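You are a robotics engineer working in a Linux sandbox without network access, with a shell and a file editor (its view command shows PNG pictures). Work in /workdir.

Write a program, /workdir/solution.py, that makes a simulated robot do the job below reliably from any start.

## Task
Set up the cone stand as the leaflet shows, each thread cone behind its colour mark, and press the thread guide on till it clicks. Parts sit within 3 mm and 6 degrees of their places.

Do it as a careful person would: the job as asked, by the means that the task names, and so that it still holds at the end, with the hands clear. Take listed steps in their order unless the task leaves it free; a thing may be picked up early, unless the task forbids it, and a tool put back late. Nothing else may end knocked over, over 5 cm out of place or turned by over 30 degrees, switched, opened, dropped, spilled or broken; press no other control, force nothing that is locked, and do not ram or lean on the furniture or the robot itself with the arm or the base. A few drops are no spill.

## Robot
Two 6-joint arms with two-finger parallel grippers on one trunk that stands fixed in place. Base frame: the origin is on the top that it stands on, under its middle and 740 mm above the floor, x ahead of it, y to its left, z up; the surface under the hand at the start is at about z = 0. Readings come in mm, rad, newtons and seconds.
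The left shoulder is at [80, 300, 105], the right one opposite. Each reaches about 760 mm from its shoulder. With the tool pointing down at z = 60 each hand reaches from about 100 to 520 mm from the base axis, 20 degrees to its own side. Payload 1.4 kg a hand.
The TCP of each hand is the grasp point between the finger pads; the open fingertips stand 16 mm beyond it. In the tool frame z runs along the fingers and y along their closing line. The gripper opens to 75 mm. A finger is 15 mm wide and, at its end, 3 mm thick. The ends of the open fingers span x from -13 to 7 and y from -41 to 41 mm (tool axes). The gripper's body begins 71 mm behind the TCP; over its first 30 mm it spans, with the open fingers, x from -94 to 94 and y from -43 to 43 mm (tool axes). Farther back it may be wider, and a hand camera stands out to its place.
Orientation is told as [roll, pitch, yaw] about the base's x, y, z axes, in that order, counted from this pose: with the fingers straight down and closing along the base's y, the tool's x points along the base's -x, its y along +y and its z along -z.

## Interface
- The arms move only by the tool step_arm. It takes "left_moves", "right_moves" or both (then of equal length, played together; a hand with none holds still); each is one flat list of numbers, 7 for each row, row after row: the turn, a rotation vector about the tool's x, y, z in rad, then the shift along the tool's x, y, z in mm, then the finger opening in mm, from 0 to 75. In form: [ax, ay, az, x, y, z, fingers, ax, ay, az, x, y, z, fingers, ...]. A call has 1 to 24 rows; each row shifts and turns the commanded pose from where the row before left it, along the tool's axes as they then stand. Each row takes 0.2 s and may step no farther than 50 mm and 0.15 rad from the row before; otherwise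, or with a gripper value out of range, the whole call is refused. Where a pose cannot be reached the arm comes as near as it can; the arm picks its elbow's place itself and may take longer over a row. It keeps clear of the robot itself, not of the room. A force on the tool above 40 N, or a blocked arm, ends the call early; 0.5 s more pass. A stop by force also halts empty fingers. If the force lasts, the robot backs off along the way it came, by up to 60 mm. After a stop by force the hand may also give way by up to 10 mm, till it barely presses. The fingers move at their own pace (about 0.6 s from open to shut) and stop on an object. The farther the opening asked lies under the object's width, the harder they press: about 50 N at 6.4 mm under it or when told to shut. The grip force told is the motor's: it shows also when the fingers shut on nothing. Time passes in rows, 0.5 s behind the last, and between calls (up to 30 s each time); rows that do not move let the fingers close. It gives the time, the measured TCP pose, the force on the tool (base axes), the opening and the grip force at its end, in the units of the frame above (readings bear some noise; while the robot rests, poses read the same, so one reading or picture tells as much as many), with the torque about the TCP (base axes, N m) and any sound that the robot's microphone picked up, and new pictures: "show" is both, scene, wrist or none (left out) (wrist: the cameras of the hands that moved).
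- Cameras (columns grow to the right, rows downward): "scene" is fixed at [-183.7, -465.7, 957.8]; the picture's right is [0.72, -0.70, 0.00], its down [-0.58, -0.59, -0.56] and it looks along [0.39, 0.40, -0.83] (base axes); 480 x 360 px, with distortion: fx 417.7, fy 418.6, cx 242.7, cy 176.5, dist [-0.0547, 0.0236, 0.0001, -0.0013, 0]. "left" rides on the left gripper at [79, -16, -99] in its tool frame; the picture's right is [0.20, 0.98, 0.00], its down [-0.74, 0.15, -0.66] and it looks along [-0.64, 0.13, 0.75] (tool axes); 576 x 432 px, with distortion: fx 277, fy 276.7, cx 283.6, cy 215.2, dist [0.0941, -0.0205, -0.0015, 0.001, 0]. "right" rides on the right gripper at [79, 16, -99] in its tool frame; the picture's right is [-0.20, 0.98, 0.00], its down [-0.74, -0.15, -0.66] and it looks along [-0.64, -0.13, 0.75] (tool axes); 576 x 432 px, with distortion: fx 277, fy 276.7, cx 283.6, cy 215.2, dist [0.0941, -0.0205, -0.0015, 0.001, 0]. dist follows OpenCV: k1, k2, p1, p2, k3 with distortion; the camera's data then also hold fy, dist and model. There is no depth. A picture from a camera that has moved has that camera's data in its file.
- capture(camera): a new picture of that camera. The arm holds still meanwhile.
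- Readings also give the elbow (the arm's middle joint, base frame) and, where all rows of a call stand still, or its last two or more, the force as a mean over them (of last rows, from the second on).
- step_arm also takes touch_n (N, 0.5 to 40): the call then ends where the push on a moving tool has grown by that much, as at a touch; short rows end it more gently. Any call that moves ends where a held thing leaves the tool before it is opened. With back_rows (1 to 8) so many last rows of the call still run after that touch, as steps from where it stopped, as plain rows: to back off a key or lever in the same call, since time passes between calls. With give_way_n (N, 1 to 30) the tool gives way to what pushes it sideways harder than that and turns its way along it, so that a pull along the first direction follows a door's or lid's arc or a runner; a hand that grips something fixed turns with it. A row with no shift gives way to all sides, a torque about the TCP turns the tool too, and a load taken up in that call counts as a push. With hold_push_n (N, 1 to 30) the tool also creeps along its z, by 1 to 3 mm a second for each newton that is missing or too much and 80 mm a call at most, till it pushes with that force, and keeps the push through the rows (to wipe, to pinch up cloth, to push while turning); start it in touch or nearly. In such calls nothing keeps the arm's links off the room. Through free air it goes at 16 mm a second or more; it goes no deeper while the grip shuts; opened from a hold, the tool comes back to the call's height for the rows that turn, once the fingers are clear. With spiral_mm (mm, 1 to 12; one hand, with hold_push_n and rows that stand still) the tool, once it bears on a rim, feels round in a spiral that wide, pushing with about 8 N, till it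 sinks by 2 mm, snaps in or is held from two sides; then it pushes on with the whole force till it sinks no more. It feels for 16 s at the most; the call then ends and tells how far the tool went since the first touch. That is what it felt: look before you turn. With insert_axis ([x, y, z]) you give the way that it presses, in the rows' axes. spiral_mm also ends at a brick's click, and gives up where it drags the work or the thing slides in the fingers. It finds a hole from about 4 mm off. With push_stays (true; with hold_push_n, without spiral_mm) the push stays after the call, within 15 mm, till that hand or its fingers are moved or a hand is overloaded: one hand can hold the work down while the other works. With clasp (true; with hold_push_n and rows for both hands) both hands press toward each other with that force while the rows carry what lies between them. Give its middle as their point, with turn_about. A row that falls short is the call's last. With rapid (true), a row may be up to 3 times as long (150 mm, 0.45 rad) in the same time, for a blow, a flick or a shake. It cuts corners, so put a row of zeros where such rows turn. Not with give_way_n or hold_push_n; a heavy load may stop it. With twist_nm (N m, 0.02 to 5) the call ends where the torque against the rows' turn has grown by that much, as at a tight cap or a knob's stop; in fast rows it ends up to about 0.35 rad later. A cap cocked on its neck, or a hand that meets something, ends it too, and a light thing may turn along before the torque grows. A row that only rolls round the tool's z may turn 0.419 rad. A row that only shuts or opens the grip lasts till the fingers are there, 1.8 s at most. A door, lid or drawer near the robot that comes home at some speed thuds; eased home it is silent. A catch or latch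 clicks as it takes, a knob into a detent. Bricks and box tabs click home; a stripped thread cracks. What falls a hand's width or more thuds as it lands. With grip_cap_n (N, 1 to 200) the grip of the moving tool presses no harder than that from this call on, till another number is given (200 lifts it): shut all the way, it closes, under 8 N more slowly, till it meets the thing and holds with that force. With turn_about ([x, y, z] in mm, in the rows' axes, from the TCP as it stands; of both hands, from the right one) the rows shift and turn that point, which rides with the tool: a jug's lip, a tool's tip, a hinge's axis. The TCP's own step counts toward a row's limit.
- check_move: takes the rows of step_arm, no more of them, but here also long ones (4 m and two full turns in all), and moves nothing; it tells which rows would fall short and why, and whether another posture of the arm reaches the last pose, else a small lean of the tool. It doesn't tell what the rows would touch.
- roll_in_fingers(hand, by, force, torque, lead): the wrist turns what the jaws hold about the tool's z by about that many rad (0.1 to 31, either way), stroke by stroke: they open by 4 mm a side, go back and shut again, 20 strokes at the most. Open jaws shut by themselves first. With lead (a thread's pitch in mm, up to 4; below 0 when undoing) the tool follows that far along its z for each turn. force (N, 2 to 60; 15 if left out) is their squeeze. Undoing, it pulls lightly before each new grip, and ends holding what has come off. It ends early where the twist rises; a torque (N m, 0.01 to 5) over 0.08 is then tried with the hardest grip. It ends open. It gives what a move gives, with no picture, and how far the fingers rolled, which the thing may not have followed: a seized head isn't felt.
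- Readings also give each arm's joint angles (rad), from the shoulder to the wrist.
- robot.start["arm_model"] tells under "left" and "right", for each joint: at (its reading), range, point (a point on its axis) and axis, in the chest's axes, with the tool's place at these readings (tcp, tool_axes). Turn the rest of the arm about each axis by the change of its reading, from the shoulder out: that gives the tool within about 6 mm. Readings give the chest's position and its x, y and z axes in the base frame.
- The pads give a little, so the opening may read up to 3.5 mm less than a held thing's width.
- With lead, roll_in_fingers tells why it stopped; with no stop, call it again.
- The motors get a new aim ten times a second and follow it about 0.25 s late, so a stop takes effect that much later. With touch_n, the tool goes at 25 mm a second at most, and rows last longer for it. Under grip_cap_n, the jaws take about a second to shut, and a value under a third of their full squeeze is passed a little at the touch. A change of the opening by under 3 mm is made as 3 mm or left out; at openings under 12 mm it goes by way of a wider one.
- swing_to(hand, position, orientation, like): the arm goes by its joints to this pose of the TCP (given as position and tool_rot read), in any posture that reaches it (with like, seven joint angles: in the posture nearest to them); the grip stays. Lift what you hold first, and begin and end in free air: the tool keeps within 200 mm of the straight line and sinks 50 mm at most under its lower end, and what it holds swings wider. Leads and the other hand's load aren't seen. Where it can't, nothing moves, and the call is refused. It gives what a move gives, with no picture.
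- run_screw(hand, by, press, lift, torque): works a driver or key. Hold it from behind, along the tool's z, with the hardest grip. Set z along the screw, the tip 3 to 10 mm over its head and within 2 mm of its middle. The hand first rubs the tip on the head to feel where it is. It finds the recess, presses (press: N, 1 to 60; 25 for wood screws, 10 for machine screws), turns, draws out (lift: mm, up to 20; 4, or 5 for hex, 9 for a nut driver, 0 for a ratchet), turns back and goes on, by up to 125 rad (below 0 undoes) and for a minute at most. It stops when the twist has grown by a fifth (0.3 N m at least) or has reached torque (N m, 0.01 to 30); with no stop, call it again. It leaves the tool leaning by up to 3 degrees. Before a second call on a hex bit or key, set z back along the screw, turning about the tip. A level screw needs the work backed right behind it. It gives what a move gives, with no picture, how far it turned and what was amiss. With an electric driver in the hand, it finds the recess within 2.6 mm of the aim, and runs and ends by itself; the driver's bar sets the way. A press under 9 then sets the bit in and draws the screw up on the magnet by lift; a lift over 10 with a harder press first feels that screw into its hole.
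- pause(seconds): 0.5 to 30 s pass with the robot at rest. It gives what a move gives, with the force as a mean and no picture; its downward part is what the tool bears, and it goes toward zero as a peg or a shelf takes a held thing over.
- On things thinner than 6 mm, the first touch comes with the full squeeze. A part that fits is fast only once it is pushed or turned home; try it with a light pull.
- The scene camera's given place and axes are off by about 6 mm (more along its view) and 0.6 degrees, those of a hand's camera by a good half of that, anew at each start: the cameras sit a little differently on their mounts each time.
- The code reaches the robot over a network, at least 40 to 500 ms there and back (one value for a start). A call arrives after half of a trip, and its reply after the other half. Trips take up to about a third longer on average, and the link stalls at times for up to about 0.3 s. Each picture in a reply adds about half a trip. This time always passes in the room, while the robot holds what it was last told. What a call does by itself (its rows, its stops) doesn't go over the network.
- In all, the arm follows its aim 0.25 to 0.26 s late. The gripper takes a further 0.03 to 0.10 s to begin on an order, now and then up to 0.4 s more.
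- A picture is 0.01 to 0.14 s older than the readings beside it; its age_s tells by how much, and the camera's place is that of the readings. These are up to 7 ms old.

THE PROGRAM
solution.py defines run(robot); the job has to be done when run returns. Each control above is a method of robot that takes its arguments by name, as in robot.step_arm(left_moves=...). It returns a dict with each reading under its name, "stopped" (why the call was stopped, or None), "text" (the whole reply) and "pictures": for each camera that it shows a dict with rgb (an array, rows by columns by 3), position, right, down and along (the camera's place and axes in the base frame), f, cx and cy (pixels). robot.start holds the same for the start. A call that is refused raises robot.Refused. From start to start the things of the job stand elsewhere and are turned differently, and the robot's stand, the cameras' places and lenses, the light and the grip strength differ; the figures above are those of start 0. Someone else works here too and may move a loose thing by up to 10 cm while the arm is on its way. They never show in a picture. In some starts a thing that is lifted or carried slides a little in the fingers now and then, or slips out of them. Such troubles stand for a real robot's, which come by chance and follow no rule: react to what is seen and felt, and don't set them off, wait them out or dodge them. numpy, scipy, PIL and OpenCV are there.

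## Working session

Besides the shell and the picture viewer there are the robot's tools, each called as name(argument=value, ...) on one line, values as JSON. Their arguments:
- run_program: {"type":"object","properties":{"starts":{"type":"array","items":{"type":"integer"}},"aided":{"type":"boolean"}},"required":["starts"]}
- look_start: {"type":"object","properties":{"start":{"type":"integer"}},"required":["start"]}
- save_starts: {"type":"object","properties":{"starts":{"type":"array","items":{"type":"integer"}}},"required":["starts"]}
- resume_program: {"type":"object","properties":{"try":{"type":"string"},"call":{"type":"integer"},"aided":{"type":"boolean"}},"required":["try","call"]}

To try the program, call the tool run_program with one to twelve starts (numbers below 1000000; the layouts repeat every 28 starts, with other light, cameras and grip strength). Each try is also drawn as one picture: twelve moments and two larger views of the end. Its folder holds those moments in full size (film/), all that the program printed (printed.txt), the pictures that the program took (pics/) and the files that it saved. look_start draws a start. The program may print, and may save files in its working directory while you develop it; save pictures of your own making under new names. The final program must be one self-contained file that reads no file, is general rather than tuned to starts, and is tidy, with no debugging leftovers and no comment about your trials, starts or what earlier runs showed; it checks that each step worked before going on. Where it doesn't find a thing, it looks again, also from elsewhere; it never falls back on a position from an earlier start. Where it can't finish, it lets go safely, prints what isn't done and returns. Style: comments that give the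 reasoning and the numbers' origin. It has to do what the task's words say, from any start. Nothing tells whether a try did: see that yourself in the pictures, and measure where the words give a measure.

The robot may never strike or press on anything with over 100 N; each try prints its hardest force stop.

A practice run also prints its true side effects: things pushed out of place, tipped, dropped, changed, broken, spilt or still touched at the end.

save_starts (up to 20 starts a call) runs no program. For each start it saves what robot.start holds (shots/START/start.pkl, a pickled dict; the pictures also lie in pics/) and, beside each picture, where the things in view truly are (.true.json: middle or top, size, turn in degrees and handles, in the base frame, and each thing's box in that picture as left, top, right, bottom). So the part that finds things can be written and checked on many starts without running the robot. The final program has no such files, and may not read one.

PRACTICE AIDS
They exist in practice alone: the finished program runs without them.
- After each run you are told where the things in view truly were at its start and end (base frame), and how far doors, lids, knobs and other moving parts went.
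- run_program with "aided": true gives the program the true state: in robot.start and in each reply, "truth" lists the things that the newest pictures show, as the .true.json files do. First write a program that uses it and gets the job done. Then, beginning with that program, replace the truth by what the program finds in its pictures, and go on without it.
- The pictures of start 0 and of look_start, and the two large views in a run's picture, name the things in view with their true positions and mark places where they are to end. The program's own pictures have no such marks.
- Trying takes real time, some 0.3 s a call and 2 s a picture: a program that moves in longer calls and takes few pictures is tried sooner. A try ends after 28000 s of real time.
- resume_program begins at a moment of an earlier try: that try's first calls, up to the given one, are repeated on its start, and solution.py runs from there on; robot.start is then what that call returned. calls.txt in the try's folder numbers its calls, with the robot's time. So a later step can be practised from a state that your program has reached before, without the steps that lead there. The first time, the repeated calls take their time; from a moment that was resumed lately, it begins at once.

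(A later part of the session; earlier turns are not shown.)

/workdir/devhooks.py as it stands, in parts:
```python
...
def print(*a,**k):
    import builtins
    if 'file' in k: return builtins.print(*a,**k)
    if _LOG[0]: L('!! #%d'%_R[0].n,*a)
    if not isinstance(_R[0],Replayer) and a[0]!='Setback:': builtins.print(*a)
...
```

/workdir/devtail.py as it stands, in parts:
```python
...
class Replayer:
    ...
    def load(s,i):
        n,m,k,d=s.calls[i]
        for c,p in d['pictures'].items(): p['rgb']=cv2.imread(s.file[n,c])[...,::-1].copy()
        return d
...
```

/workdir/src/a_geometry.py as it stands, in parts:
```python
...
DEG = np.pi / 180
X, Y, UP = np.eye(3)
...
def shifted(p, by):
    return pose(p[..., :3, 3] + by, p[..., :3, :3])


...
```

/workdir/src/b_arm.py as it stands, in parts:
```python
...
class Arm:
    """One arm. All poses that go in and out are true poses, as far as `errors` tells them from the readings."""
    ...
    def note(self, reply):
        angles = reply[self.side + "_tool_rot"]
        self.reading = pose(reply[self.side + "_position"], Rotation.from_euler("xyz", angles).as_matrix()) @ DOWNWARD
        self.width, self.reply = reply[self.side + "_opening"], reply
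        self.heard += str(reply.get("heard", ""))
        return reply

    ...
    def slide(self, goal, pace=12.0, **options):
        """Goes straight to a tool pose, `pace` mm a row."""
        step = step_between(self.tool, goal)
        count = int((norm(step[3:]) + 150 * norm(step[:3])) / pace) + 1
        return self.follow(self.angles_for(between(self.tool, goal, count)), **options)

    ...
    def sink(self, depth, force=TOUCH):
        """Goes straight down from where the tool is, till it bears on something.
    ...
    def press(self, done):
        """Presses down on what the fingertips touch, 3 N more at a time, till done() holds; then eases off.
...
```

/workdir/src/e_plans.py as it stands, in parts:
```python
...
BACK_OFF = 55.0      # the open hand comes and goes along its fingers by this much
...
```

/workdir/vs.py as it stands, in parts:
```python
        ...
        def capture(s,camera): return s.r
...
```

View /workdir/v/a.png

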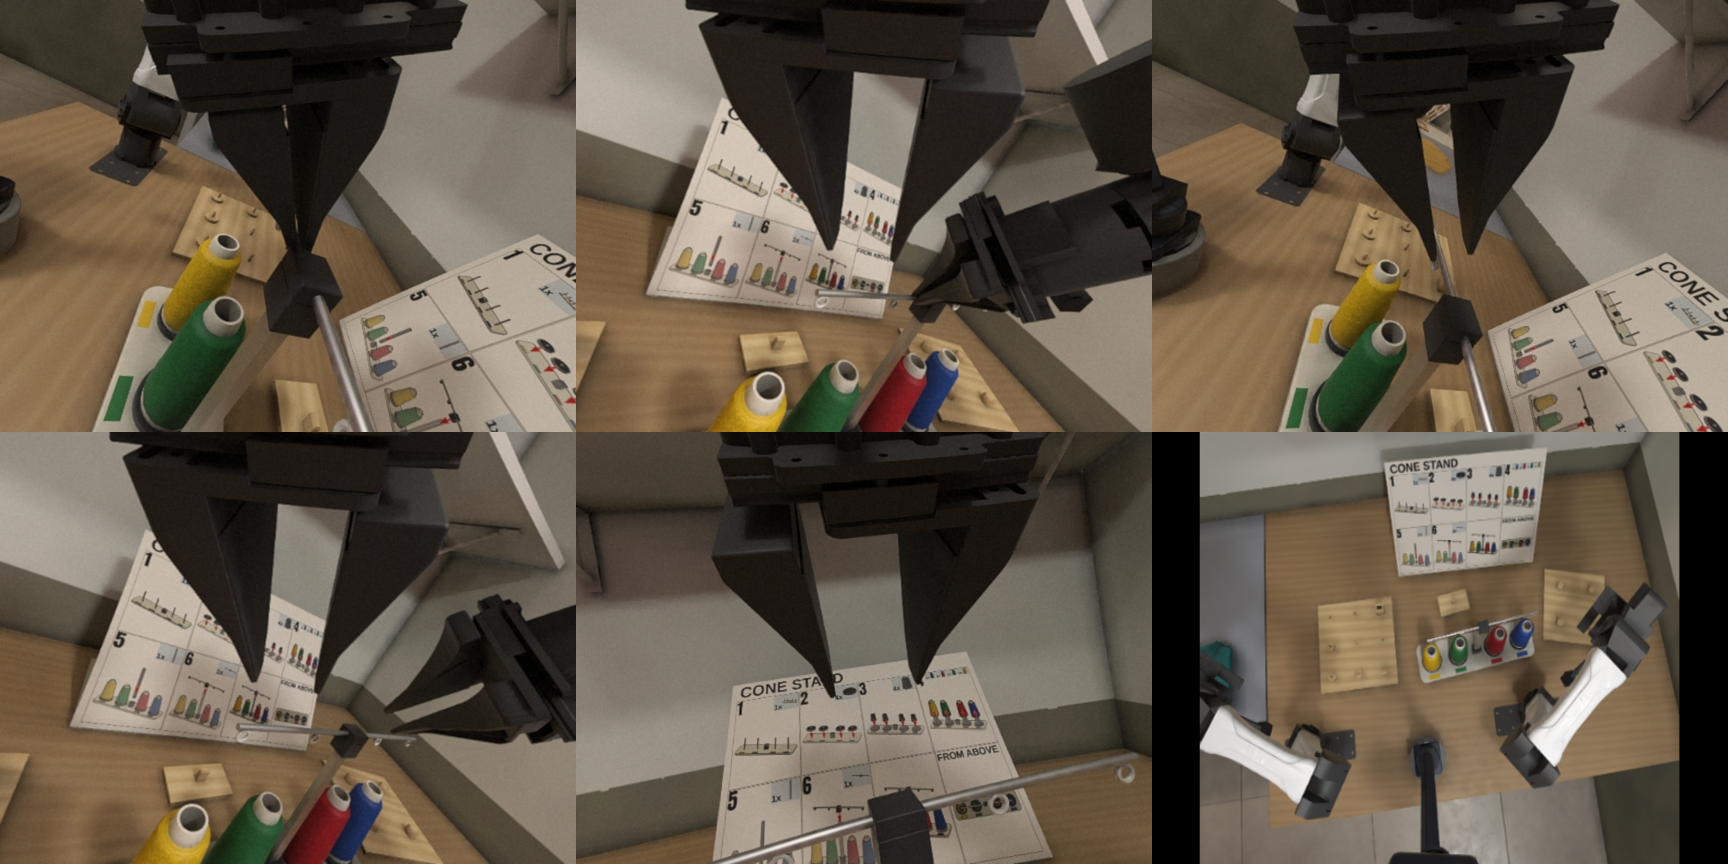

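```bash
cd /workdir && cp solution.py bak/final035.py && cat > solution.py <<'E'
def run(robot):
    def show(tag, r):
        for t in r.get("truth") or []:
            if any(w in str(t.get("name")) for w in ("mast", "guide", "base")):
                print(tag, {k: v for k, v in t.items() if k != "box"})
    show("start", robot.start)
    show("scene", robot.capture(camera="scene"))
E
cat setexp.py; cat devhooks.py | head -80
```

```text
import json,sys
d={"resume":[sys.argv[1],int(sys.argv[2])],"draw":1}
for a in sys.argv[3:]:
    if a.endswith('.py'): d['code']=open('/workdir/'+a).read()
    else: k,v=a.split('=');d[k]=int(v)
json.dump(d,open('/workdir/devcfg.json','w'))
def _cal(r,t,self,view,landmark,seen):
    if _CFG.get('cal') or self.cuts: L('cal #%d %s'%(_R[0].n,view.arm.side[0]),brief(seen),'-> cost %.0f'%self.cost,self.cuts or '',where(landmark.place).round(1),'%.1fs'%t)
    self.n=getattr(self,'n',0)+1;_CFG['calinfo']='%d sightings cost %.0f'%(self.n,self.cost)
after(Calibration,'add',_cal)
after(Eyes,'sight',lambda r,t,self,view,kind,*a:None if r or kind.round else L('no sight #%d'%_R[0].n,kind.name,'%.1fs'%t))
after(Scene,'way',lambda r,t,self,arm,goal:L('  way',arm.side,'none' if r is None else len(r),'%.1fs'%t) if r is None or t>4 else None)
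after(Eyes,'survey',lambda r,t,self:L('survey #%d'%_R[0].n,_CFG['calinfo'],'mounts',*['%.2f'%a.mount_support for a in self.scene.arms],*[a.errors[:6]/DEG for a in self.scene.arms]))
def _stock(r,t,self,views,*a):
    L('stock #%d %d views %.0fs missing'%(_R[0].n,len(views),t),[k.name for k in r])
    L('   ','; '.join('%s %s l%.0f'%(t.kind.name.replace('thread ','').replace('cone h','h').replace('felt ',''),apply(t.place,t.kind.middle).round().astype(int),lean_of(t.place)/DEG)+(' s%.2f'%t.support if t.support else '') for t in self.scene.things if t.seat is None))
after(Eyes,'take_stock',_stock)
after(Eyes,'confirm',lambda r,t,self,views,thing:None if r else L('  GONE',thing.kind.name,where(thing.place).round(),brief(_LAST[0][1][0])))
_measure=Eyes.measure;_LAST=[None]
def measure(self,views,thing,with_stand=False):
    self.scene.update();before=[t.place for t in [self.scene.stand]*with_stand+[thing]];tag='';_LAST[0]=None;_LAST[1:]=[]
    try: r=_measure(self,views,thing,with_stand);_LAST[0]=r.made;return r
    except Trouble: tag=' FAIL';raise
    finally:
        vs,out,others=_LAST[0];out=[out[0]]*with_stand+[out[-1]];tag+=' SLIPFIT'*(len(_LAST)>2)
        L('  see #%d v%d'%(_R[0].n,len(views)),' | '.join('%s d%s %.1fdeg s%.2f n%d'%(t.kind.name.split()[-1],(where(t.place)-where(b)).round(1),norm(step_between(b,t.place)[:3])/DEG,t.support,t.count) for t,b in zip(out,before)),
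          'rel %s %s'%((lambda d:(where(d).round(1),(d[:2,2]/DEG).round(1)))(inverse(out[0].place)@out[1].place)) if len(out)==2 else 'at %s'%where(out[0].place).round(1),tag)
        if _CFG.get('draw'): show(out[-1])
Eyes.measure=measure
_fit2=fit
def fit(views,things,others=(),*a,**k):
    out=_fit2(views,things,others,*a,**k);_LAST[0]=out[0].made;_LAST[1:]=_LAST[1:3]+[1];return out
after(Job,'set_down',lambda r,t,self,arm,tool:L('  set down #%d'%_R[0].n,where(tool).round()))
def _tilt(tool): return np.degrees(np.arccos(-tool[2,2]))
after(Job,'choose',lambda r,t,self,things:None if not things else L('  NO ROUTE',[x.kind.name for x in things][:3]) if r is None else L('== #%d %.0fs'%(_R[0].n,max(a.reply['clock'] for a in self.arms)),r[0].kind.name,where(r[0].place).round(),'->',where(r[1].offset),r[2].arm.side,'cost %.1f'%r[2].cost,'tilt %.0f'%_tilt(r[2].take),'' if r[2].last else 'RELAY %s'%where(r[2].give).round(),'%.1fs'%t))
after(Arm,'approach',lambda r,t,self,goal,*a:L('  appr #%d short %.1f'%(_R[0].n,r),'miss',(where(self.tool)-where(goal)).round(1),(step_between(goal,self.tool)[:3]/DEG).round(1),'F',self.reply[self.side+'_force']))
after(Arm,'sink',lambda r,t,self,depth,*a,**k:L('  sink #%d ahead %.1f of %.1f'%(_R[0].n,r,depth),'F',self.reply[self.side+'_force']))
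after(Arm,'fingers',lambda r,t,self,o,**k:L('  grip #%d'%_R[0].n,self.width,self.reply[self.side+'_gripper_force']) if k else None)
after(Job,'post_watcher',lambda r,t,self,*a:L('  watcher',r,'%.1fs'%t))
after(Job,'enter',lambda r,t,self,*a:None if r else L('  NOT ENTERED'))
after(Eyes,'fills',lambda r,t,self,views,thing:None if r else L('  NOT FILLED',thing.kind.name))
after(Arm,'press',lambda r,t,self,*a:L('  press #%d'%_R[0].n,self.heard))
def print(*a,**k):
    import builtins
    if 'file' in k: return builtins.print(*a,**k)
    if _LOG[0]: L('!! #%d'%_R[0].n,*a)
    if not isinstance(_R[0],Replayer) and a[0]!='Setback:': builtins.print(*a)
def _kinds(job): return {k.name:k for k in [PAD,HOLDER,MAST,GUIDE,TRAY,CONE_TRAY,REST,LEAFLET,*CONES.values(),base(job.colours)]}
def snapshot(job):
    sc=job.scene
    d=dict(start={k:v for k,v in _CFG['start'].items() if k!='pictures'},colours=job.colours,walls=sc.walls,setbacks=sc.setbacks,floor=sc.floor,mit=sc.mast_in_tray,things=[(t.kind.name,t.place,t.seat) for t in sc.things],
      arms=[dict({k:getattr(a,k) for k in('errors','mount','given_mount','mount_support','opening','reading','width','reply')},load=sc.things.index(a.load) if a.load else None,grip=a.grip and a.grip.__dict__) for a in job.arms])
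    for a in d['arms']: a['reply']={k:v for k,v in a['reply'].items() if k!='pictures'}
    _os.makedirs('snap',exist_ok=True);_pk.dump(d,open('snap/%d.pkl'%_R[0].n,'wb'))
def restore(robot,path):
    d=_pk.load(open(path,'rb'));_CFG['start']=d['start'];real=robot.start;mm=Eyes.measure_mount;Eyes.measure_mount=lambda *a:None
    robot.start=dict(d['start'],pictures={s:dict(position=(0,0,0),right=X,down=Y,along=UP) for s in('left','right')});job=Job(robot);robot.start=real;Eyes.measure_mount=mm
    sc=job.scene;job.colours=d['colours'];sc.walls=d['walls'];sc.floor=d['floor'];sc.setbacks=d.get('setbacks',[]);sc.mast_in_tray=d.get('mit',any(n=='mast' and s is None and lean_of(p)<.05 and p[2,3]<14 for n,p,s in d['things']));K=_kinds(job)
    for n,p,s in d['things']: t=Thing(K[n],p);t.seat=s;sc.things.append(t)
    sc.stand=[t for t in sc.things if t.kind.name=='base'][0]
    for a,x in zip(job.arms,d['arms']):
        a.__dict__.update(x);a.load=None if x['load'] is None else sc.things[x['load']]
        if x['grip']: a.grip=Grip.__new__(Grip);a.grip.__dict__.update(x['grip'])
    return job
_advance=Job.advance
class Enough(BaseException): pass
def advance(self):
    if not isinstance(_R[0],Replayer): snapshot(self)
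    _CFG['count']=_CFG.get('count',0)+1
    if _CFG['count']>_CFG.get('limit',999): raise Enough
    _advance(self)
Job.advance=advance
_regain=Job.regain
def regain(self):
    if _CFG.pop('fresh',0): return
    _CFG['troubles']=_CFG.get('troubles',0)+1
    if _CFG['troubles']>_CFG.get('most',6): raise Enough
    _regain(self)
Job.regain=regain
_press=Job.press_guide
def press_guide(self):
    if not isinstance(_R[0],Replayer): snapshot(self)
    _press(self)
Job.press_guide=press_guide
def devrun(robot):
    global Job
```

resume_program(try="035_start297", call=597, aided=true)

```text
start 297: the program ran to its end; ended at 1353 s after 1 calls; force stops 0; side effects: none; picture: runs/036_start297/film.png
truly, at the start (base frame, mm): cone stand base middle [239.0, -170.0, 42.0], turned -85.0 degrees; flat mast middle [375.0, 99.0, 106.0], turned -90.0 degrees; felt pad middle [223.0, 251.0, 19.0], turned -90.0 degrees; cone holder middle [299.0, 175.0, 29.0], turned -90.0 degrees; yellow thread cone middle [372.0, -452.0, 61.0], turned -102.0 degrees; felt pad middle [223.0, 175.0, 19.0], turned -90.0 degrees; cone holder middle [292.0, 69.0, 29.0], turned 166.0 degrees; green thread cone middle [257.0, -525.0, 61.0], turned -102.0 degrees; felt pad middle [223.0, 99.0, 19.0], turned -90.0 degrees; cone holder middle [421.0, 243.0, 26.0], turned -125.0 degrees; red thread cone middle [351.0, -546.0, 61.0], turned -102.0 degrees; felt pad middle [299.0, 251.0, 19.0], turned -90.0 degrees; cone holder middle [400.0, 187.0, 29.0], turned 175.0 degrees; blue thread cone middle [278.0, -431.0, 61.0], turned -102.0 degrees; thread guide middle [353.0, -116.0, 22.0], turned 100.0 degrees; pad and holder board middle [299.0, 175.0, 17.0], turned -90.0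 degrees
truly, at the end (base frame, mm): cone stand base middle [239.0, -170.0, 42.0], turned -85.0 degrees; felt pad middle [235.0, -117.0, 16.0], turned -114.0 degrees; yellow thread cone middle [227.0, -39.0, 73.0], turned -26.0 degrees; green thread cone middle [236.0, -117.0, 73.0], turned -4.0 degrees; cone holder middle [227.0, -39.0, 41.0], turned -168.0 degrees; felt pad middle [228.0, -39.0, 16.0], turned -132.0 degrees; cone holder middle [235.0, -117.0, 41.0], turned 119.0 degrees; blue thread cone middle [253.0, -302.0, 73.0], turned -69.0 degrees; thread guide middle [239.0, -170.0, 205.0], turned 96.0 degrees; folded teal t-shirt middle [256.0, 626.0, 30.0], turned -89.0 degrees; folded teal t-shirt middle [262.0, 631.0, 10.0], turned -91.0 degrees; guide rest middle [370.0, -122.0, 14.0], turned -84.0 degrees; cone stand leaflet middle [553.0, -176.0, 133.0], turned -91.0 degrees; pad and holder board middle [300.0, 176.0, 17.0], turned -90.0 degrees; thread cone board middle [314.0, -488.0, 12.0], turned -102.0 degrees
start {'name': 'cone stand base', 'centre': [239.0, -170.0, 42.0], 'size': [344.0, 96.0, 84.0], 'yaw': -85.0, 'tilt': 0, 'foot_top_z': [0.0, 84.0]}
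start {'name': 'flat mast', 'centre': [239.0, -170.0, 110.0], 'size': [14.0, 8.0, 196.0], 'yaw': -85.0, 'tilt': 0, 'foot_top_z': [12.0, 208.0]}
start {'name': 'thread guide', 'centre': [239.0, -170.0, 205.0], 'size': [280.0, 20.0, 27.0], 'yaw': 96.0, 'tilt': 0, 'foot_top_z': [191.0, 218.0]}
start {'name': 'guide rest', 'centre': [370.0, -122.0, 14.0], 'size': [90.0, 56.0, 27.0], 'yaw': -84.0, 'tilt': 0, 'foot_top_z': [0.0, 27.0]}
scene {'name': 'cone stand base', 'centre': [239.0, -170.0, 42.0], 'size': [344.0, 96.0, 84.0], 'yaw': -85.0, 'tilt': 0, 'foot_top_z': [0.0, 84.0]}
scene {'name': 'thread guide', 'centre': [239.0, -170.0, 205.0], 'size': [280.0, 20.0, 27.0], 'yaw': 96.0, 'tilt': 0, 'foot_top_z': [191.0, 218.0]}
scene {'name': 'guide rest', 'centre': [370.0, -122.0, 14.0], 'size': [90.0, 56.0, 27.0], 'yaw': -84.0, 'tilt': 0, 'foot_top_z': [0.0, 27.0]}
```

```bash
cd /workdir && cat > solution.py <<'E'
def run(robot):
    def show(tag, r):
        print(tag, r["right_position"], r["right_tool_rot"], r["right_force"], r.get("heard"), [(t["name"][-5:], t["centre"], t["tilt"]) for t in r.get("truth") or [] if t["name"] in ("flat mast", "thread guide")])
    show("start", robot.start)
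    show("scene", robot.capture(camera="scene"))
    show("right", robot.capture(camera="right"))
    print(list(robot.start))
E
sed -n 80,120p devhooks.py; cat src/e_plans.py
```

```text
    global Job
    _CFG['start']=robot.start;J=Job
    try:
        if _CFG.get('resume'):
            import glob as _g
            run_,n=_CFG['resume'];job=restore(robot,_g.glob('/workdir/runs/%s*/snap/%d.pkl'%(run_,n))[0]);robot.n=n
            _CFG['fresh']=1;exec(_CFG.get('code',''),dict(globals(),job=job,robot=robot));Job=lambda r:job
        _run(robot)
    except Enough: L('limit reached')
    finally: Job=J
def dump_measure(self,views,things):
    sc=self.scene;sc.update();_os.makedirs(_CFG.get('mdir','meas'),exist_ok=True)
    d=dict(n=_R[0].n,colours=_CFG['job'].colours,views=[dict({k:v for k,v in v.__dict__.items() if k not in('arm','rgb','free')},side=v.arm.side,free=cv2.imencode('.png',v.free)[1]) for v in views],
      things=[(t.kind.name,t.place,t.seat) for t in sc.things],asked=[sc.things.index(t) for t in things],setbacks=[],
      arms=[dict({k:getattr(a,k) for k in('errors','mount','given_mount','mount_support','opening','reading','width')},reply={},load=sc.things.index(a.load) if a.load else None,grip=a.grip and a.grip.__dict__) for a in sc.arms],walls=sc.walls,floor=sc.floor,start={k:v for k,v in _CFG['start'].items() if k!='pictures'})
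    _pk.dump(d,open('%s/%03d.pkl'%(_CFG.get('mdir','meas'),_R[0].n),'wb'))
_m2=Eyes.measure
def measure2(self,views,thing,with_stand=False):
    if not _CFG.get('nodump'): dump_measure(self,views,[self.scene.stand]*with_stand+[thing])
    return _m2(self,views,thing,with_stand)
Eyes.measure=measure2
after(Eyes,'picture',lambda r,t,*a:setattr(r,'n',_R[0].n))
after(Job,'__init__',lambda r,t,self,robot:_CFG.update(job=self))
# ---- recovery drills (practice only): a shortened job in which parts are let go on the way
def drill(job):
    cfg=_CFG['drill'];rs=np.random.default_rng(int(abs(_CFG['start']['left_position'][2])*1000+abs(_CFG['start']['right_position'][0])*10))
    k=0
    while True:
        try: _os.makedirs('/tmp/drill_%s/%d'%(cfg['id'],k));break
        except FileExistsError: k+=1
    plan=cfg['plans'][k%len(cfg['plans'])];L('DRILL',k,plan);keep=[SPINDLES[i] for i in plan.get('spindles',[int(rs.integers(4))])]+[0];todo=list(plan.get('drop',[]));skip=set()
    def open_seats():
        on_pad,on_mast=PLATE_TOP+8,PLATE_TOP+MAST_LENGTH-GUIDE.depth
        steps=[[(PAD,u,PLATE_TOP) for u in SPINDLES],[(HOLDER,u,on_pad) for u in SPINDLES],[(CONES[c],u,on_pad) for c,u in zip(job.colours,SPINDLES)],[(MAST,0,PLATE_TOP)],[(GUIDE,0,on_mast)]]
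        job.scene.update()
        for step in steps:
            e=[Seat(kind,job.scene.stand,pose((u,0,z))) for kind,u,z in step if u in keep and kind not in skip and not any(t.seat is not None and abs(t.seat[0,3]-u)<1 for t in job.scene.of(kind))]
            if e: return e
        return []
    job.open_seats=open_seats;go=job.go;choose=job.choose;tries={}
    def go2(arm,tool):


# ---------------------------------------------------------------- planning

BACK_OFF = 55.0      # the open hand comes and goes along its fingers by this much
LIFT = 35.0          # takes any part off its peg or out of its socket (26 mm at most)
HOVER = 24.0         # a part waits this far over the tip of its seat to be measured
SUNK = 2.5           # flat supports count as this much lower, since fingertips must come close to them
ROOMY = 20.0         # the gap wanted on the way between places


class Scene:
    """The arms and all things known, with the questions of where a hand may go."""

    def __init__(self, arms):
        self.arms, self.things = arms, []
        self.stand = None         # the base, once it is found
        self.stand_found = True   # whether it was in its place when last looked for
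        self.floor = 0.0          # the level up to which things may reach that are not known, or have been moved
        self.mast_in_tray = True  # till a hand has taken it
        self.mast_foot = None     # where the mast's lower end was last known to be
        self.walls = []
        self.setbacks = []        # tool poses at which something went wrong; others are preferred
        self.random = np.random.default_rng(0)

    def of(self, kind):
        return [t for t in self.things if t.kind is kind]

    def update(self):
        """Mounted parts go with the base, and held ones with their hand."""
        for thing in self.things:
            if thing.seat is not None:
                thing.place = self.stand.place @ thing.seat
        for arm in self.arms:
            if arm.load:
                arm.load.place = arm.tool @ inverse(arm.grip.tool)
        for thing in self.of(MAST):
            self.mast_foot = where(thing.place)

    def loose(self):
        return [t for t in self.things if all(t is not arm.load for arm in self.arms)]

    def assembly(self):
        """The base and those mounted parts whose outlines help to locate it."""
        return [self.stand] + [t for t in self.things if t.seat is not None and t.kind.look != "dark"]

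    def other(self, arm):
        return self.arms[arm is self.arms[0]]

    def fixtures(self, without=()):
        """The things, the arms' feet, and the pole of the scene camera between them."""
        solids = [lathe((50, 0), (50, 700), count=8) - 20 * X]
        solids += [lathe((55, 0), (55, 140), count=8) + arm.chain.foot for arm in self.arms]
        for thing in self.loose():
            if thing not in without:
                solids += [s - SUNK * UP * (k < thing.kind.flat) for k, s in enumerate(thing.solids())]
        return solids

    def obstacles(self, arm=None, without=(), also=()):
        """What a hand must keep clear of. Given an arm, the other arm is among it, as it stands and as in `also`.

        The robot's own guard wants a wider berth between its arms than their shapes do.
        """
        limbs = [b[0] for b in self.other(arm).bodies(self.other(arm).q[None])] if arm else []
        return Obstacles(self.fixtures(without) + self.walls + [block(3000, 3000, -100, -SUNK)], [*limbs, *also])

    def gaps(self, arm, q, obstacles):
        """For each posture, the gap to the obstacles and the height over what may stand unknown on the table."""
        bodies = arm.bodies(q)
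        gap = np.minimum(obstacles.gap(bodies), arm.load_gap(q) if arm.load else FAR)
        return np.stack([gap, np.concatenate(bodies, 1)[..., 2].min(1) - self.floor], -1)

    def way(self, arm, goal):
        """Joint angles from where the arm is to `goal`, clear of everything; None if no such way is found.

        Tried are the straight way in joint space and ways bent at two points: first by raising the whole arm about
        its shoulder, then at random round the best so far.
        """
        start, obstacles = arm.q, self.obstacles(arm)
        length = norm((goal - start) * JOINT_REACH)
        t = np.linspace(0, 1, int(length / 22) + 10)
        t = 0.5 * t + 0.5 * t * t * (3 - 2 * t)         # gentler at both ends
        bends = np.array([np.interp(t, (0, 0.22, 0.78, 1), hat) for hat in ((0, 1, 0, 0), (0, 0, 1, 0))]).T
        ends, ramp = self.gaps(arm, np.array([start, goal]), obstacles), 0.3 * length * t[:, None]
        if ends[1, 0] < -6:
            return None
        wanted = np.minimum(ROOMY, np.minimum(ends[0] + ramp, ends[1] + ramp[::-1])).ravel()
        rooms = np.minimum(0.02, arm.room(np.array([start, goal])).min() - 1e-6)
        raises = np.zeros((16, 2, 6))
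        raises[..., 1] = -grid((0.0, 0.1, 0.22, 0.4), (0.0, 0.1, 0.22, 0.4))
        best, best_cost, best_short = None, np.inf, np.inf
        for attempt in range(9):
            if attempt < 2:
                trials = raises[1:] if attempt else raises[:1]
            else:
                trials = best + self.random.normal(size=(24, 2, 6)) * (0.15, 0.15, 0.2, 0.2, 0.15, 0.15) * (0.6 + attempt % 2)
            paths = start + np.outer(t, goal - start) + bends @ trials
            short = np.maximum(0, wanted - self.gaps(arm, paths.reshape(-1, 6), obstacles).reshape(len(paths), -1))
            cost = (short ** 2).sum(1) + 0.2 * norm(np.diff(paths, axis=1) * JOINT_REACH).sum(1)
            cost = cost + 1e6 * (arm.room(paths).min(1) < rooms)
            if cost.min() < best_cost:
                k = cost.argmin()
                best, best_cost, path = trials[k], cost[k], paths[k]
                best_short = (short[k] / np.maximum(wanted, 6)).max() if best_cost < 1e6 else np.inf
            if best_short < (0.15 if attempt < 3 else 0.4):
                break
        return path[1:] if best_short < 0.6 else None

    def viewpoints(self, arm, point, distance, seen=(), through=(), also=(), across=None, steep=0.65):
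        """Joint angles from which the arm's camera has a free view of a point, best first.

        The point is put into the near half of the picture, which the fingers leave free. The things in `through`
        don't count as blocking the view, and the solids in `also` are kept clear of. Preferred are postures unlike
        those in `seen`, lines of sight 60 degrees off the direction `across`, and those whose sine is at least `steep`.
        """
        heading = np.arctan2(*(point - arm.chain.foot)[1::-1])
        yaw, tilt, roll, down, aside = self.random.uniform((-110, -20, -30, 3, -38), (110, 75, 30, 22, 38), (18000, 5)).T * DEG
        stretch = self.random.uniform(-0.25, 0.85, len(yaw))       # from 0.8 to 2.3 times the distance wished for
        tools = aimed(heading + yaw, tilt) @ about(X, roll)
        sight = unit(np.c_[np.tan(aside), -np.tan(down), np.ones(len(yaw))]) * distance * np.exp(stretch)[:, None]
        tools = shifted(tools, point - where(tools @ arm.mount @ pose(sight)))
        eyes, q = where(tools @ arm.mount), arm.angles_for(tools)
        cost = arm.strain(tools) + 3 * stretch ** 2 + 5 * aside ** 2 + 6 * (down - 18 * DEG) ** 2 + 0.1 * norm(q - arm.q)
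        cost += 4 * np.maximum(0, steep - unit(eyes - point)[:, 2])
        for earlier in seen:
            cost += 2.5 * np.exp(-(norm(q - earlier) / 0.6) ** 2)
        if across is not None:
            cost += 4 * (np.abs(unit((eyes - point) * (1, 1, 0)) @ across) - 0.5) ** 2
        order = np.argsort(cost)[:np.isfinite(cost).sum()]
        other, obstacles = self.other(arm), self.obstacles(arm, also=also)
        limbs = [b[0] for b in other.bodies(other.q[None], loaded=False)]
        screens, barrier = Obstacles(self.fixtures(through) + limbs), Obstacles(limbs)
        for batch in np.array_split(order, max(1, len(order) // 100)):
            if len(batch):
                line = np.stack([eyes[batch], point + 35 * unit(eyes[batch] - point)], 1)
                free = (self.gaps(arm, q[batch], obstacles).min(1) > ROOMY) & (screens.gap([line]) > 0)
                # A way can be bent round the other hand, but not to its far side.
                yield from (goal for goal in q[batch[free]] if barrier.gap(arm.bodies(np.linspace(arm.q, goal, 20))).min() > -10)

    def spare_places(self, thing, stances):
        """Poses on the bare table, within reach of both hands or where the part is, with room for it all round."""
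        spots = np.vstack([grid(np.arange(110, 450, 30), np.arange(-330, 331, 30), (0,)), where(thing.place) * (1, 1, 0)])
        places = shifted(stances[None], spots[:, None]).reshape(-1, 4, 4)
        fixtures, solids = Obstacles(self.fixtures([thing])), [apply(places, s) for s in thing.kind.solids]
        gaps = np.minimum(fixtures.gap(solids[:1]), 2 * fixtures.gap(solids))       # a rod may reach over a tray
        return places[gaps > 14], (FAR - gaps[gaps > 14]) / FAR

    def misgivings(self, tools):
        """A cost for tool poses that are like those of earlier setbacks."""
        steps = [step_between(tool, tools) * (4, 4, 4, 0.02, 0.02, 0.02) for tool in self.setbacks]
        return sum(2 * np.exp(-norm(step) ** 2) for step in steps)

    def route(self, thing, seat=None):
        """The next leg of the best way for a part to the pose `seat`, or else to the table; None if there is none."""
        kind = thing.kind
        yaws = about(UP, circle(12))
        usual = kind.stances[:1] if kind.round else yaws @ kind.stances[0]
        choices = [[], usual, [*usual, *(y @ s for s in kind.stances[1:] for y in yaws)]]
        if thing not in self.loose():       # if all else fails, it is put down as it hangs in the fingers
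            choices.append(yaws @ shifted(thing.place, -where(thing.place) * (1, 1, 0) - np.vstack(thing.solids())[:, 2].min() * UP))
        for stances in choices:
            spare, crowding = self.spare_places(thing, np.reshape(stances, (-1, 4, 4)))
            holds = Holds(self, thing, np.concatenate([[thing.place, thing.place if seat is None else seat], spare]))
            goals = np.r_[False, seat is not None, [seat is None] * len(spare)].astype(bool)
            leg = holds.first_leg(np.r_[0, 0, RELAY_COST + crowding], goals)
            if leg and (len(stances) or leg.cost < RELAY_COST):
                break
        return leg

    def pressing(self, point):
        """The arm and tool pose that give way least when pressing down on a point with shut fingers, or None."""
        ways = grid(circle(24), np.arange(0, 71, 5) * DEG)
        tools = pose(point) @ aimed(ways[:, 0], ways[:, 1]) @ pose(-FINGERTIP)
        raised, obstacles, options = shifted(tools, BACK_OFF * UP), self.obstacles(without=self.of(GUIDE) + self.of(MAST)), []
        for arm in self.arms:
            q = arm.angles_for(tools)
            pressed = q + (FIRM_PUSH + 2) * arm.yielding(q)
            cost = arm.strain(tools, 0.07) + arm.strain(raised) + self.misgivings(tools)
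            cost += norm(where(arm.tool_at(pressed)) - where(tools)) / 50
            fine = (arm.room(pressed) > 0) & (obstacles.gap(arm.bodies(q, 0)) > 15)
            options += [(c, arm, tool) for c, tool in zip(cost[fine], tools[fine]) if np.isfinite(c)]
        return min(options, key=lambda option: option[0])[1:] if options else None


Leg = namedtuple("Leg", "cost arm grip take give last")      # `take` and `give` are the tool's poses at its two ends
JOINT_REACH = np.array([400, 450, 350, 240, 170, 90])    # about how far the hand moves for a radian of each joint
RELAY_COST = 3.0                                         # as much as a grip with a very flat view


def flatness(tools):
    """A cost for the tool's tilt. Past some 30 degrees the camera's view gets flat, and a push downward makes the
    soft wrist swerve forward, which wedges a part on its spindle."""
    tilt = np.arctan2(-tools[..., 2, 0], -tools[..., 2, 2]) / DEG
    return (np.clip(tilt - 25, 0, 65) / 14) ** 2 + (np.maximum(0, 10 - tilt) / 25) ** 2


class Holds:
    """The costs of holding a part, by [place, arm, grip, turn]. Gaps to things are costly to check and added on demand.

    Place 0 is where the part is, place 1 its seat, the others are on the table.
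    """

    def __init__(self, scene, thing, places):
        kind, holders = thing.kind, [arm for arm in scene.arms if arm.load is thing]
        self.scene, self.kind, self.places = scene, kind, places
        self.grips = grips = [arm.grip for arm in holders] + kind.grips
        self.obstacles, self.checked = Obstacles(scene.fixtures([thing]) + scene.walls), set()
        self.tools = places[:, None, None] @ kind.turns @ np.array([g.tool for g in grips])[:, None]
        self.rises = np.where(np.arange(len(places)) == 1, kind.depth + HOVER, LIFT)
        self.cost = np.full((len(places), 2) + self.tools.shape[1:3], np.inf)
        # A grip never comes out quite as planned, so plans keep a reserve that the grip in hand may use up.
        self.reserve = np.arange(len(grips)) >= len(holders)
        hands = [np.vstack(finger_solids(grip.width) + palm_solids(1) + palm_solids(-1)) for grip in grips]
        lowest = np.stack([(self.tools[:, g, :, 2, :3] @ hand.T).min(-1) for g, hand in enumerate(hands)], 1)
        table = self.narrowness(lowest + self.tools[..., 2, 3] + SUNK, self.reserve[:, None])
        for a, arm in enumerate(scene.arms):
            p, g, t = np.nonzero(np.isfinite(table))
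            p, g, t = np.array([p, g, t])[:, np.isfinite(arm.strain(self.tools[p, g, t], 0))]
            tools, margins = self.tools[p, g, t], 0.015 + 0.015 * self.reserve[g]
            cost = arm.strain(tools, margins) + sum(arm.strain(stop, margins) / 2 for stop in self.stops(tools, self.rises[p]))
            awkward = np.array([grip.cost for grip in grips])[g] + kind.steep * flatness(tools)
            self.cost[p, a, g, t] = cost + table[p, g, t] + scene.misgivings(tools) + np.where(p == 1, 1.3, 0.3) * awkward
        for arm in holders:       # a part in the hand can start out only as it is held
            self.cost[0] = np.inf
            self.cost[0, scene.arms.index(arm), 0] = 0
            self.checked |= {(0, 0), (0, 1)}

    @staticmethod
    def stops(tools, rises):
        return tools @ pose(-BACK_OFF * UP), shifted(tools, np.multiply.outer(rises, UP))

    @staticmethod
    def narrowness(gap, reserve):
        """The cost of a gap. Shapes are drawn a few mm too large, and the last steps to a part are made by touch."""
        cost = 2 * np.maximum(0, 1 - gap / 12) ** 2 + 2 * RELAY_COST * reserve * (gap < 1)
        return np.where(gap > 2 * reserve - 6, cost, np.inf)

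    def check(self, p, a):
        """Adds the cost of narrow gaps at one place, for one arm; tells whether that was still to do."""
        if (p, a) in self.checked:
            return False
        self.checked.add((p, a))
        arm, cost = self.scene.arms[a], self.cost[p, a]
        for g, grip in enumerate(self.grips):
            near = np.isfinite(cost[g])
            if near.any():
                tools = self.tools[p, g, near]
                backed, raised = self.stops(tools, self.rises[p])
                swept = arm.angles_for(np.concatenate([tools, tools @ pose(-BACK_OFF / 2 * UP), backed, raised]))
                bodies = arm.bodies(swept, grip.width + self.kind.play, loaded=False)
                gap = self.obstacles.gap(bodies).reshape(4, -1).min(0)
                cost[g, near] += self.narrowness(gap, self.reserve[g])
                if p > 1:       # a place on the table is not looked at first, so the arm's own error needs room as well
                    cost[g, near] += np.maximum(0, 10 - gap)
        return True

    def first_leg(self, tolls, goals):
        """The first leg of the cheapest chain of up to four from place 0 to one of the goals, or None."""
        while True:
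            cost = self.cost.min(3).reshape(len(self.places), -1)
            rest = np.where(goals, 0, np.inf)       # the cost from each place on
            links = []
            for _ in range(4):
                arrive = cost + (rest + tolls)[:, None]
                arrive[0] = np.inf
                through = cost + arrive.min(0)
                links.append((through.argmin(1), arrive.argmin(0)))
                rest = np.where(goals, 0, through.min(1))
            if not np.isfinite(rest[0]):
                return None
            legs, p = [], 0
            for ways, ends in links[::-1]:
                if not goals[p]:
                    legs.append((p, *divmod(ways[p], len(self.grips)), ends[ways[p]]))
                    p = legs[-1][3]
            if not any([self.check(place, a) for p, a, _, end in legs for place in (p, end)]):
                _, a, g, end = legs[0]
                take, give = (self.tools[p, g, self.cost[p, a, g].argmin()] for p in (0, end))
                return Leg(rest[0], self.scene.arms[a], self.grips[g], take, give, end == 1)
```

resume_program(try="035_start297", call=602, aided=true)

```text
start 297: the program crashed; ended at 1361 s after 1 calls; force stops 0; side effects: none; picture: runs/037_start297/film.png
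truly, at the start (base frame, mm): cone stand base middle [239.0, -170.0, 42.0], turned -85.0 degrees; flat mast middle [375.0, 99.0, 106.0], turned -90.0 degrees; felt pad middle [223.0, 251.0, 19.0], turned -90.0 degrees; cone holder middle [299.0, 175.0, 29.0], turned -90.0 degrees; yellow thread cone middle [372.0, -452.0, 61.0], turned -102.0 degrees; felt pad middle [223.0, 175.0, 19.0], turned -90.0 degrees; cone holder middle [292.0, 69.0, 29.0], turned 166.0 degrees; green thread cone middle [257.0, -525.0, 61.0], turned -102.0 degrees; felt pad middle [223.0, 99.0, 19.0], turned -90.0 degrees; cone holder middle [421.0, 243.0, 26.0], turned -125.0 degrees; red thread cone middle [351.0, -546.0, 61.0], turned -102.0 degrees; felt pad middle [299.0, 251.0, 19.0], turned -90.0 degrees; cone holder middle [400.0, 187.0, 29.0], turned 175.0 degrees; blue thread cone middle [278.0, -431.0, 61.0], turned -102.0 degrees; thread guide middle [353.0, -116.0, 22.0], turned 100.0 degrees; pad and holder board middle [299.0, 175.0, 17.0], turned -90.0 degrees
truly, at the end (base frame, mm): cone stand base middle [239.0, -170.0, 42.0], turned -85.0 degrees; flat mast middle [239.0, -170.0, 110.0], turned -85.0 degrees; felt pad middle [235.0, -117.0, 16.0], turned -114.0 degrees; yellow thread cone middle [227.0, -39.0, 73.0], turned -26.0 degrees; green thread cone middle [236.0, -117.0, 73.0], turned -4.0 degrees; red thread cone middle [244.0, -225.0, 73.0], turned -48.0 degrees; felt pad middle [228.0, -39.0, 16.0], turned -132.0 degrees; blue thread cone middle [253.0, -302.0, 73.0], turned -69.0 degrees; thread guide middle [239.0, -170.0, 205.0], turned 96.0 degrees; guide rest middle [370.0, -122.0, 14.0], turned -84.0 degrees; folded teal t-shirt middle [256.0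, 626.0, 30.0], turned -89.0 degrees; folded teal t-shirt middle [262.0, 631.0, 10.0], turned -91.0 degrees; cone stand leaflet middle [553.0, -176.0, 133.0], turned -91.0 degrees; pad and holder board middle [300.0, 176.0, 17.0], turned -90.0 degrees; thread cone board middle [314.0, -488.0, 12.0], turned -102.0 degrees
start [239.9, -176.8, 232.3] [-0.07, -0.833, 0.084] [1.3, 1.2, 2.3] None [('guide', [239.0, -170.0, 205.0], 0)]
Traceback (most recent call last):
  File "solution.py", line 5, in run
    show("scene", robot.capture(camera="scene"))
    ~~~~^^^^^^^^^^^^^^^^^^^^^^^^^^^^^^^^^^^^^^^^
  File "solution.py", line 3, in show
    print(tag, r["right_position"], r["right_tool_rot"], r["right_force"], r.get("heard"), [(t["name"][-5:], t["centre"], t["tilt"]) for t in r.get("truth") or [] if t["name"] in ("flat mast", "thread guide")])
               ~^^^^^^^^^^^^^^^^^^
KeyError: 'right_position'
```

```bash
cd /workdir && ls shots | head -3 && cat > x_lean.py <<'E'

import pickle
np.set_printoptions(suppress=True,precision=1,linewidth=250)
class Spy:
    def __init__(s,r,start): s.r=r;s.start=start;s.Refused=r.Refused
    def step_arm(s,**k):
        r=s.r.step_arm(**k,show="wrist")
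        print(len(k["right_moves"])//7,r["right_position"],np.round(np.array(r["right_tool_rot"])/DEG,1),r["right_force"],r.get("heard") or "",(r["stopped"] or "")[:20],[(t["name"][-5:],t["centre"],t["tilt"]) for t in r.get("truth") or [] if t["name"] in ("thread guide",)])
        return r
def run(robot):
    st=pickle.load(open('/workdir/shots/0/start.pkl','rb'))
    arm=Arm(Spy(robot,st),"right");arm.note(robot.start);arm.opening=0.
    exec(open('/workdir/x_code.py').read(),dict(globals(),arm=arm,robot=robot))
E
cat > x_code.py <<'E'
arm.sink(16,7);print('press')
arm.press(lambda:'click' in arm.heard or 'snap' in arm.heard)
touch=arm.tool
print('lift');arm.slide(shifted(arm.tool,BACK_OFF*UP))
for dx,dy in ((-1,0),(1,0),(-1,0),(1,0)):
    d=np.array([dx,dy,0.])
    print('from',d)
    out=shifted(touch,d*(22 if dx<0 else 45))
    arm.slide(shifted(out,30*UP));arm.slide(shifted(out,-8*UP),5)
    for k in range(14):
        if arm.slide(shifted(arm.tool,-d*3),2,touch_n=3):break
        g=[t for t in arm.reply['truth'] if t['name']=='thread guide']
        if g and -(g[0]['centre'][0]-239)*dx>=3.5: break
    print('back');arm.slide(shifted(arm.tool,d*12),1.5);arm.slide(shifted(arm.tool,35*UP))
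E
cat src/a_geometry.py src/b_arm.py x_lean.py > solution.py; python3 -c "
import pickle;d=pickle.load(open('/workdir/shots/0/start.pkl','rb'));print(list(d))"
```

```text
0
1
10
['stopped', 'text', 'clock', 'left_position', 'left_tool_rot', 'left_force', 'left_ft_torque', 'left_opening', 'left_gripper_force', 'left_joint angles', 'left_elbow', 'right_position', 'right_tool_rot', 'right_force', 'right_ft_torque', 'right_opening', 'right_gripper_force', 'right_joint angles', 'right_elbow', 'chest position', 'chest axes', 'pictures', 'arm_model']
```

resume_program(try="035_start297", call=602, aided=true)

```text
start 297: the program crashed; ended at 1378 s after 9 calls; force stops 0; side effects: cone guide is still touched; picture: runs/038_start297/film.png
truly, at the start (base frame, mm): cone stand base middle [239.0, -170.0, 42.0], turned -85.0 degrees; flat mast middle [375.0, 99.0, 106.0], turned -90.0 degrees; felt pad middle [223.0, 251.0, 19.0], turned -90.0 degrees; cone holder middle [299.0, 175.0, 29.0], turned -90.0 degrees; yellow thread cone middle [372.0, -452.0, 61.0], turned -102.0 degrees; felt pad middle [223.0, 175.0, 19.0], turned -90.0 degrees; cone holder middle [292.0, 69.0, 29.0], turned 166.0 degrees; green thread cone middle [257.0, -525.0, 61.0], turned -102.0 degrees; felt pad middle [223.0, 99.0, 19.0], turned -90.0 degrees; cone holder middle [421.0, 243.0, 26.0], turned -125.0 degrees; red thread cone middle [351.0, -546.0, 61.0], turned -102.0 degrees; felt pad middle [299.0, 251.0, 19.0], turned -90.0 degrees; cone holder middle [400.0, 187.0, 29.0], turned 175.0 degrees; blue thread cone middle [278.0, -431.0, 61.0], turned -102.0 degrees; thread guide middle [353.0, -116.0, 22.0], turned 100.0 degrees; pad and holder board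 middle [299.0, 175.0, 17.0], turned -90.0 degrees
truly, at the end (base frame, mm): cone stand base middle [239.0, -170.0, 42.0], turned -85.0 degrees; flat mast middle [241.0, -170.0, 110.0], turned -85.0 degrees; felt pad middle [235.0, -117.0, 16.0], turned -114.0 degrees; yellow thread cone middle [227.0, -39.0, 73.0], turned -26.0 degrees; green thread cone middle [236.0, -117.0, 73.0], turned -4.0 degrees; red thread cone middle [244.0, -225.0, 73.0], turned -48.0 degrees; felt pad middle [228.0, -39.0, 16.0], turned -132.0 degrees; blue thread cone middle [253.0, -302.0, 73.0], turned -69.0 degrees; thread guide middle [243.0, -169.0, 203.0], turned 96.0 degrees; guide rest middle [370.0, -122.0, 14.0], turned -84.0 degrees; folded teal t-shirt middle [256.0, 626.0, 30.0], turned -89.0 degrees; folded teal t-shirt middle [262.0, 631.0, 10.0], turned -91.0 degrees; cone stand leaflet middle [553.0, -176.0, 133.0], turned -91.0 degrees; pad and holder board middle [300.0, 176.0, 17.0], turned -90.0 degrees; thread cone board middle [314.0, -488.0, 12.0], turned -102.0 degrees
5 [246.9, -172.2, 227.9] [ -0.8 -50.5   1.7] [0.2, 0.9, 4.7]   [('guide', [242.0, -170.0, 205.0], 1)]
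press
3 [246.9, -172.9, 227.4] [ -0.8 -50.7   1.7] [-0.6, -0.2, 6.0]   [('guide', [242.0, -170.0, 205.0], 1)]
3 [246.7, -175.1, 225.9] [ -1.9 -50.4   2.7] [0.1, 0.9, 9.2]   [('guide', [243.0, -170.0, 205.0], 1)]
3 [245.7, -175.7, 224.8] [ -2.3 -50.2   3. ] [0.9, -0.5, 11.1]   [('guide', [243.0, -170.0, 204.0], 1)]
3 [245.8, -176.4, 224.3] [ -2.5 -50.2   3. ] [-0.5, 0.5, 13.7]   [('guide', [243.0, -170.0, 204.0], 1)]
3 [246.3, -176.4, 224.0] [ -2.5 -50.3   2.7] [0.1, 0.0, 17.6]   [('guide', [243.0, -170.0, 204.0], 1)]
3 [245.0, -176.7, 222.1] [ -3.2 -50.    3.6] [-0.2, 0.5, 17.5]   [('guide', [243.0, -170.0, 204.0], 1)]
3 [244.4, -176.2, 221.1] [ -3.2 -49.7   3.6] [0.3, -0.9, 20.3] snap  [('guide', [243.0, -169.0, 203.0], 1)]
21 [247.2, -173.4, 226.8] [ -1.1 -50.7   1.6] [0.1, 0.3, 3.6]   [('guide', [243.0, -169.0, 203.0], 1)]
lift
Traceback (most recent call last):
  File "solution.py", line 495, in run
    exec(open('/workdir/x_code.py').read(),dict(globals(),arm=arm,robot=robot))
    ~~~~^^^^^^^^^^^^^^^^^^^^^^^^^^^^^^^^^^^^^^^^^^^^^^^^^^^^^^^^^^^^^^^^^^^^^^^
  File "<string>", line 4, in <module>
NameError: name 'BACK_OFF' is not defined
```

```bash
cd /workdir && sed -i 's/BACK_OFF/55/' x_code.py
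```

```text
(no output)
```

resume_program(try="035_start297", call=602, aided=true)

```text
start 297: the program ran to its end; ended at 1425 s after 33 calls; force stops 0; side effects: none; picture: runs/039_start297/film.png
truly, at the start (base frame, mm): cone stand base middle [239.0, -170.0, 42.0], turned -85.0 degrees; flat mast middle [375.0, 99.0, 106.0], turned -90.0 degrees; felt pad middle [223.0, 251.0, 19.0], turned -90.0 degrees; cone holder middle [299.0, 175.0, 29.0], turned -90.0 degrees; yellow thread cone middle [372.0, -452.0, 61.0], turned -102.0 degrees; felt pad middle [223.0, 175.0, 19.0], turned -90.0 degrees; cone holder middle [292.0, 69.0, 29.0], turned 166.0 degrees; green thread cone middle [257.0, -525.0, 61.0], turned -102.0 degrees; felt pad middle [223.0, 99.0, 19.0], turned -90.0 degrees; cone holder middle [421.0, 243.0, 26.0], turned -125.0 degrees; red thread cone middle [351.0, -546.0, 61.0], turned -102.0 degrees; felt pad middle [299.0, 251.0, 19.0], turned -90.0 degrees; cone holder middle [400.0, 187.0, 29.0], turned 175.0 degrees; blue thread cone middle [278.0, -431.0, 61.0], turned -102.0 degrees; thread guide middle [353.0, -116.0, 22.0], turned 100.0 degrees; pad and holder board middle [299.0, 175.0, 17.0], turned -90.0 degrees
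truly, at the end (base frame, mm): cone stand base middle [239.0, -170.0, 42.0], turned -85.0 degrees; flat mast middle [241.0, -170.0, 110.0], turned -85.0 degrees; felt pad middle [235.0, -117.0, 16.0], turned -114.0 degrees; yellow thread cone middle [227.0, -39.0, 73.0], turned -26.0 degrees; felt pad middle [244.0, -224.0, 16.0], turned -115.0 degrees; green thread cone middle [236.0, -117.0, 73.0], turned -4.0 degrees; red thread cone middle [244.0, -225.0, 73.0], turned -48.0 degrees; felt pad middle [228.0, -39.0, 16.0], turned -132.0 degrees; thread guide middle [243.0, -170.0, 204.0], turned 96.0 degrees; guide rest middle [370.0, -122.0, 14.0], turned -84.0 degrees; folded teal t-shirt middle [256.0, 626.0, 30.0], turned -89.0 degrees; folded teal t-shirt middle [262.0, 631.0, 10.0], turned -91.0 degrees; cone stand leaflet middle [553.0, -176.0, 133.0], turned -91.0 degrees; pad and holder board middle [300.0, 176.0, 17.0], turned -90.0 degrees; thread cone board middle [314.0, -488.0, 12.0], turned -102.0 degrees
 -50.8   1. ] [1.6, 1.3, 1.6]   [('guide', [243.0, -170.0, 204.0], 1)]
9 [224.3, -173.0, 219.1] [ -0.8 -50.6   1.7] [-0.3, 0.4, 2.1]   [('guide', [243.0, -170.0, 204.0], 1)]
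2 [225.1, -172.5, 218.8] [ -0.6 -50.6   1.8] [-0.4, -0.2, 2.3]  stopped in row 2 (ri [('guide', [244.0, -169.0, 204.0], 2)]
back
8 [211.8, -172.8, 217.0] [ -1.2 -50.4   2.3] [1.1, -0.7, -0.5]   [('guide', [243.0, -170.0, 204.0], 1)]
3 [211.6, -173.2, 251.5] [ -1.1 -50.4   2.3] [0.8, -0.5, -1.7]   [('guide', [243.0, -170.0, 204.0], 1)]
from [1. 0. 0.]
7 [292.0, -172.6, 257.3] [ -0.8 -50.8   1.4] [-1.1, -1.9, -2.5]   [('guide', [243.0, -170.0, 204.0], 1)]
8 [293.8, -171.1, 219.3] [ -0.7 -50.7   1.6] [0.6, 0.8, 0.8]   [('guide', [243.0, -170.0, 204.0], 1)]
2 [291.8, -170.8, 220.0] [ -0.1 -50.9   1.4] [1.0, 0.4, 1.1]   [('guide', [243.0, -170.0, 204.0], 1)]
2 [289.5, -170.0, 220.1] [ -0.1 -50.9   1.4] [0.7, -0.5, 1.5]   [('guide', [243.0, -170.0, 204.0], 1)]
2 [286.6, -170.9, 219.3] [ -0.4 -50.8   1.5] [0.7, 0.0, 0.2]  stopped in row 2 (ri [('guide', [243.0, -170.0, 204.0], 1)]
back
9 [297.1, -171.8, 218.2] [ -0.7 -50.7   1.6] [-1.5, 0.0, -0.6]   [('guide', [243.0, -170.0, 204.0], 1)]
3 [298.6, -171.5, 253.4] [ -0.4 -50.9   1.4] [-1.0, -0.4, -2.7]   [('guide', [243.0, -170.0, 204.0], 1)]
from [-1.  0.  0.]
7 [225.6, -170.6, 257.0] [ -0.4 -50.7   1.6] [2.6, -1.4, -2.7]   [('guide', [243.0, -170.0, 204.0], 1)]
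8 [225.9, -172.1, 220.6] [ -0.7 -50.7   1.6] [-0.8, 1.0, 1.7]   [('guide', [243.0, -170.0, 204.0], 1)]
2 [227.1, -171.5, 220.6] [ -0.4 -50.6   1.3] [-1.8, 1.1, 1.4]  stopped in row 2 (ri [('guide', [244.0, -169.0, 204.0], 2)]
back
9 [215.4, -172.1, 218.4] [ -0.6 -50.5   1.6] [0.1, -0.1, -0.2]   [('guide', [243.0, -170.0, 204.0], 1)]
3 [215.7, -172.7, 252.7] [ -0.9 -50.4   1.8] [0.7, -0.7, -1.7]   [('guide', [243.0, -170.0, 204.0], 1)]
from [1. 0. 0.]
7 [291.9, -172.4, 258.6] [ -0.6 -50.9   1.7] [-1.0, 0.3, -0.8]   [('guide', [243.0, -170.0, 204.0], 1)]
9 [293.2, -170.9, 218.3] [ -0.7 -50.6   1.5] [0.1, 1.8, 1.8]   [('guide', [243.0, -170.0, 204.0], 1)]
2 [291.1, -170.2, 219.0] [ -0.5 -50.9   1.4] [0.9, 0.5, -0.8]   [('guide', [243.0, -170.0, 204.0], 1)]
2 [287.6, -170.5, 218.5] [ -0.5 -50.8   1.4] [-0.1, -0.6, -0.3]  stopped in row 2 (ri [('guide', [243.0, -170.0, 204.0], 1)]
back
8 [299.0, -171.5, 217.1] [ -0.9 -50.8   1.5] [-1.0, -0.8, 0.1]   [('guide', [243.0, -170.0, 204.0], 1)]
3 [299.8, -171.1, 251.7] [ -0.6 -50.9   1.4] [-1.1, 0.0, -2.3]   [('guide', [243.0, -170.0, 204.0], 1)]
```

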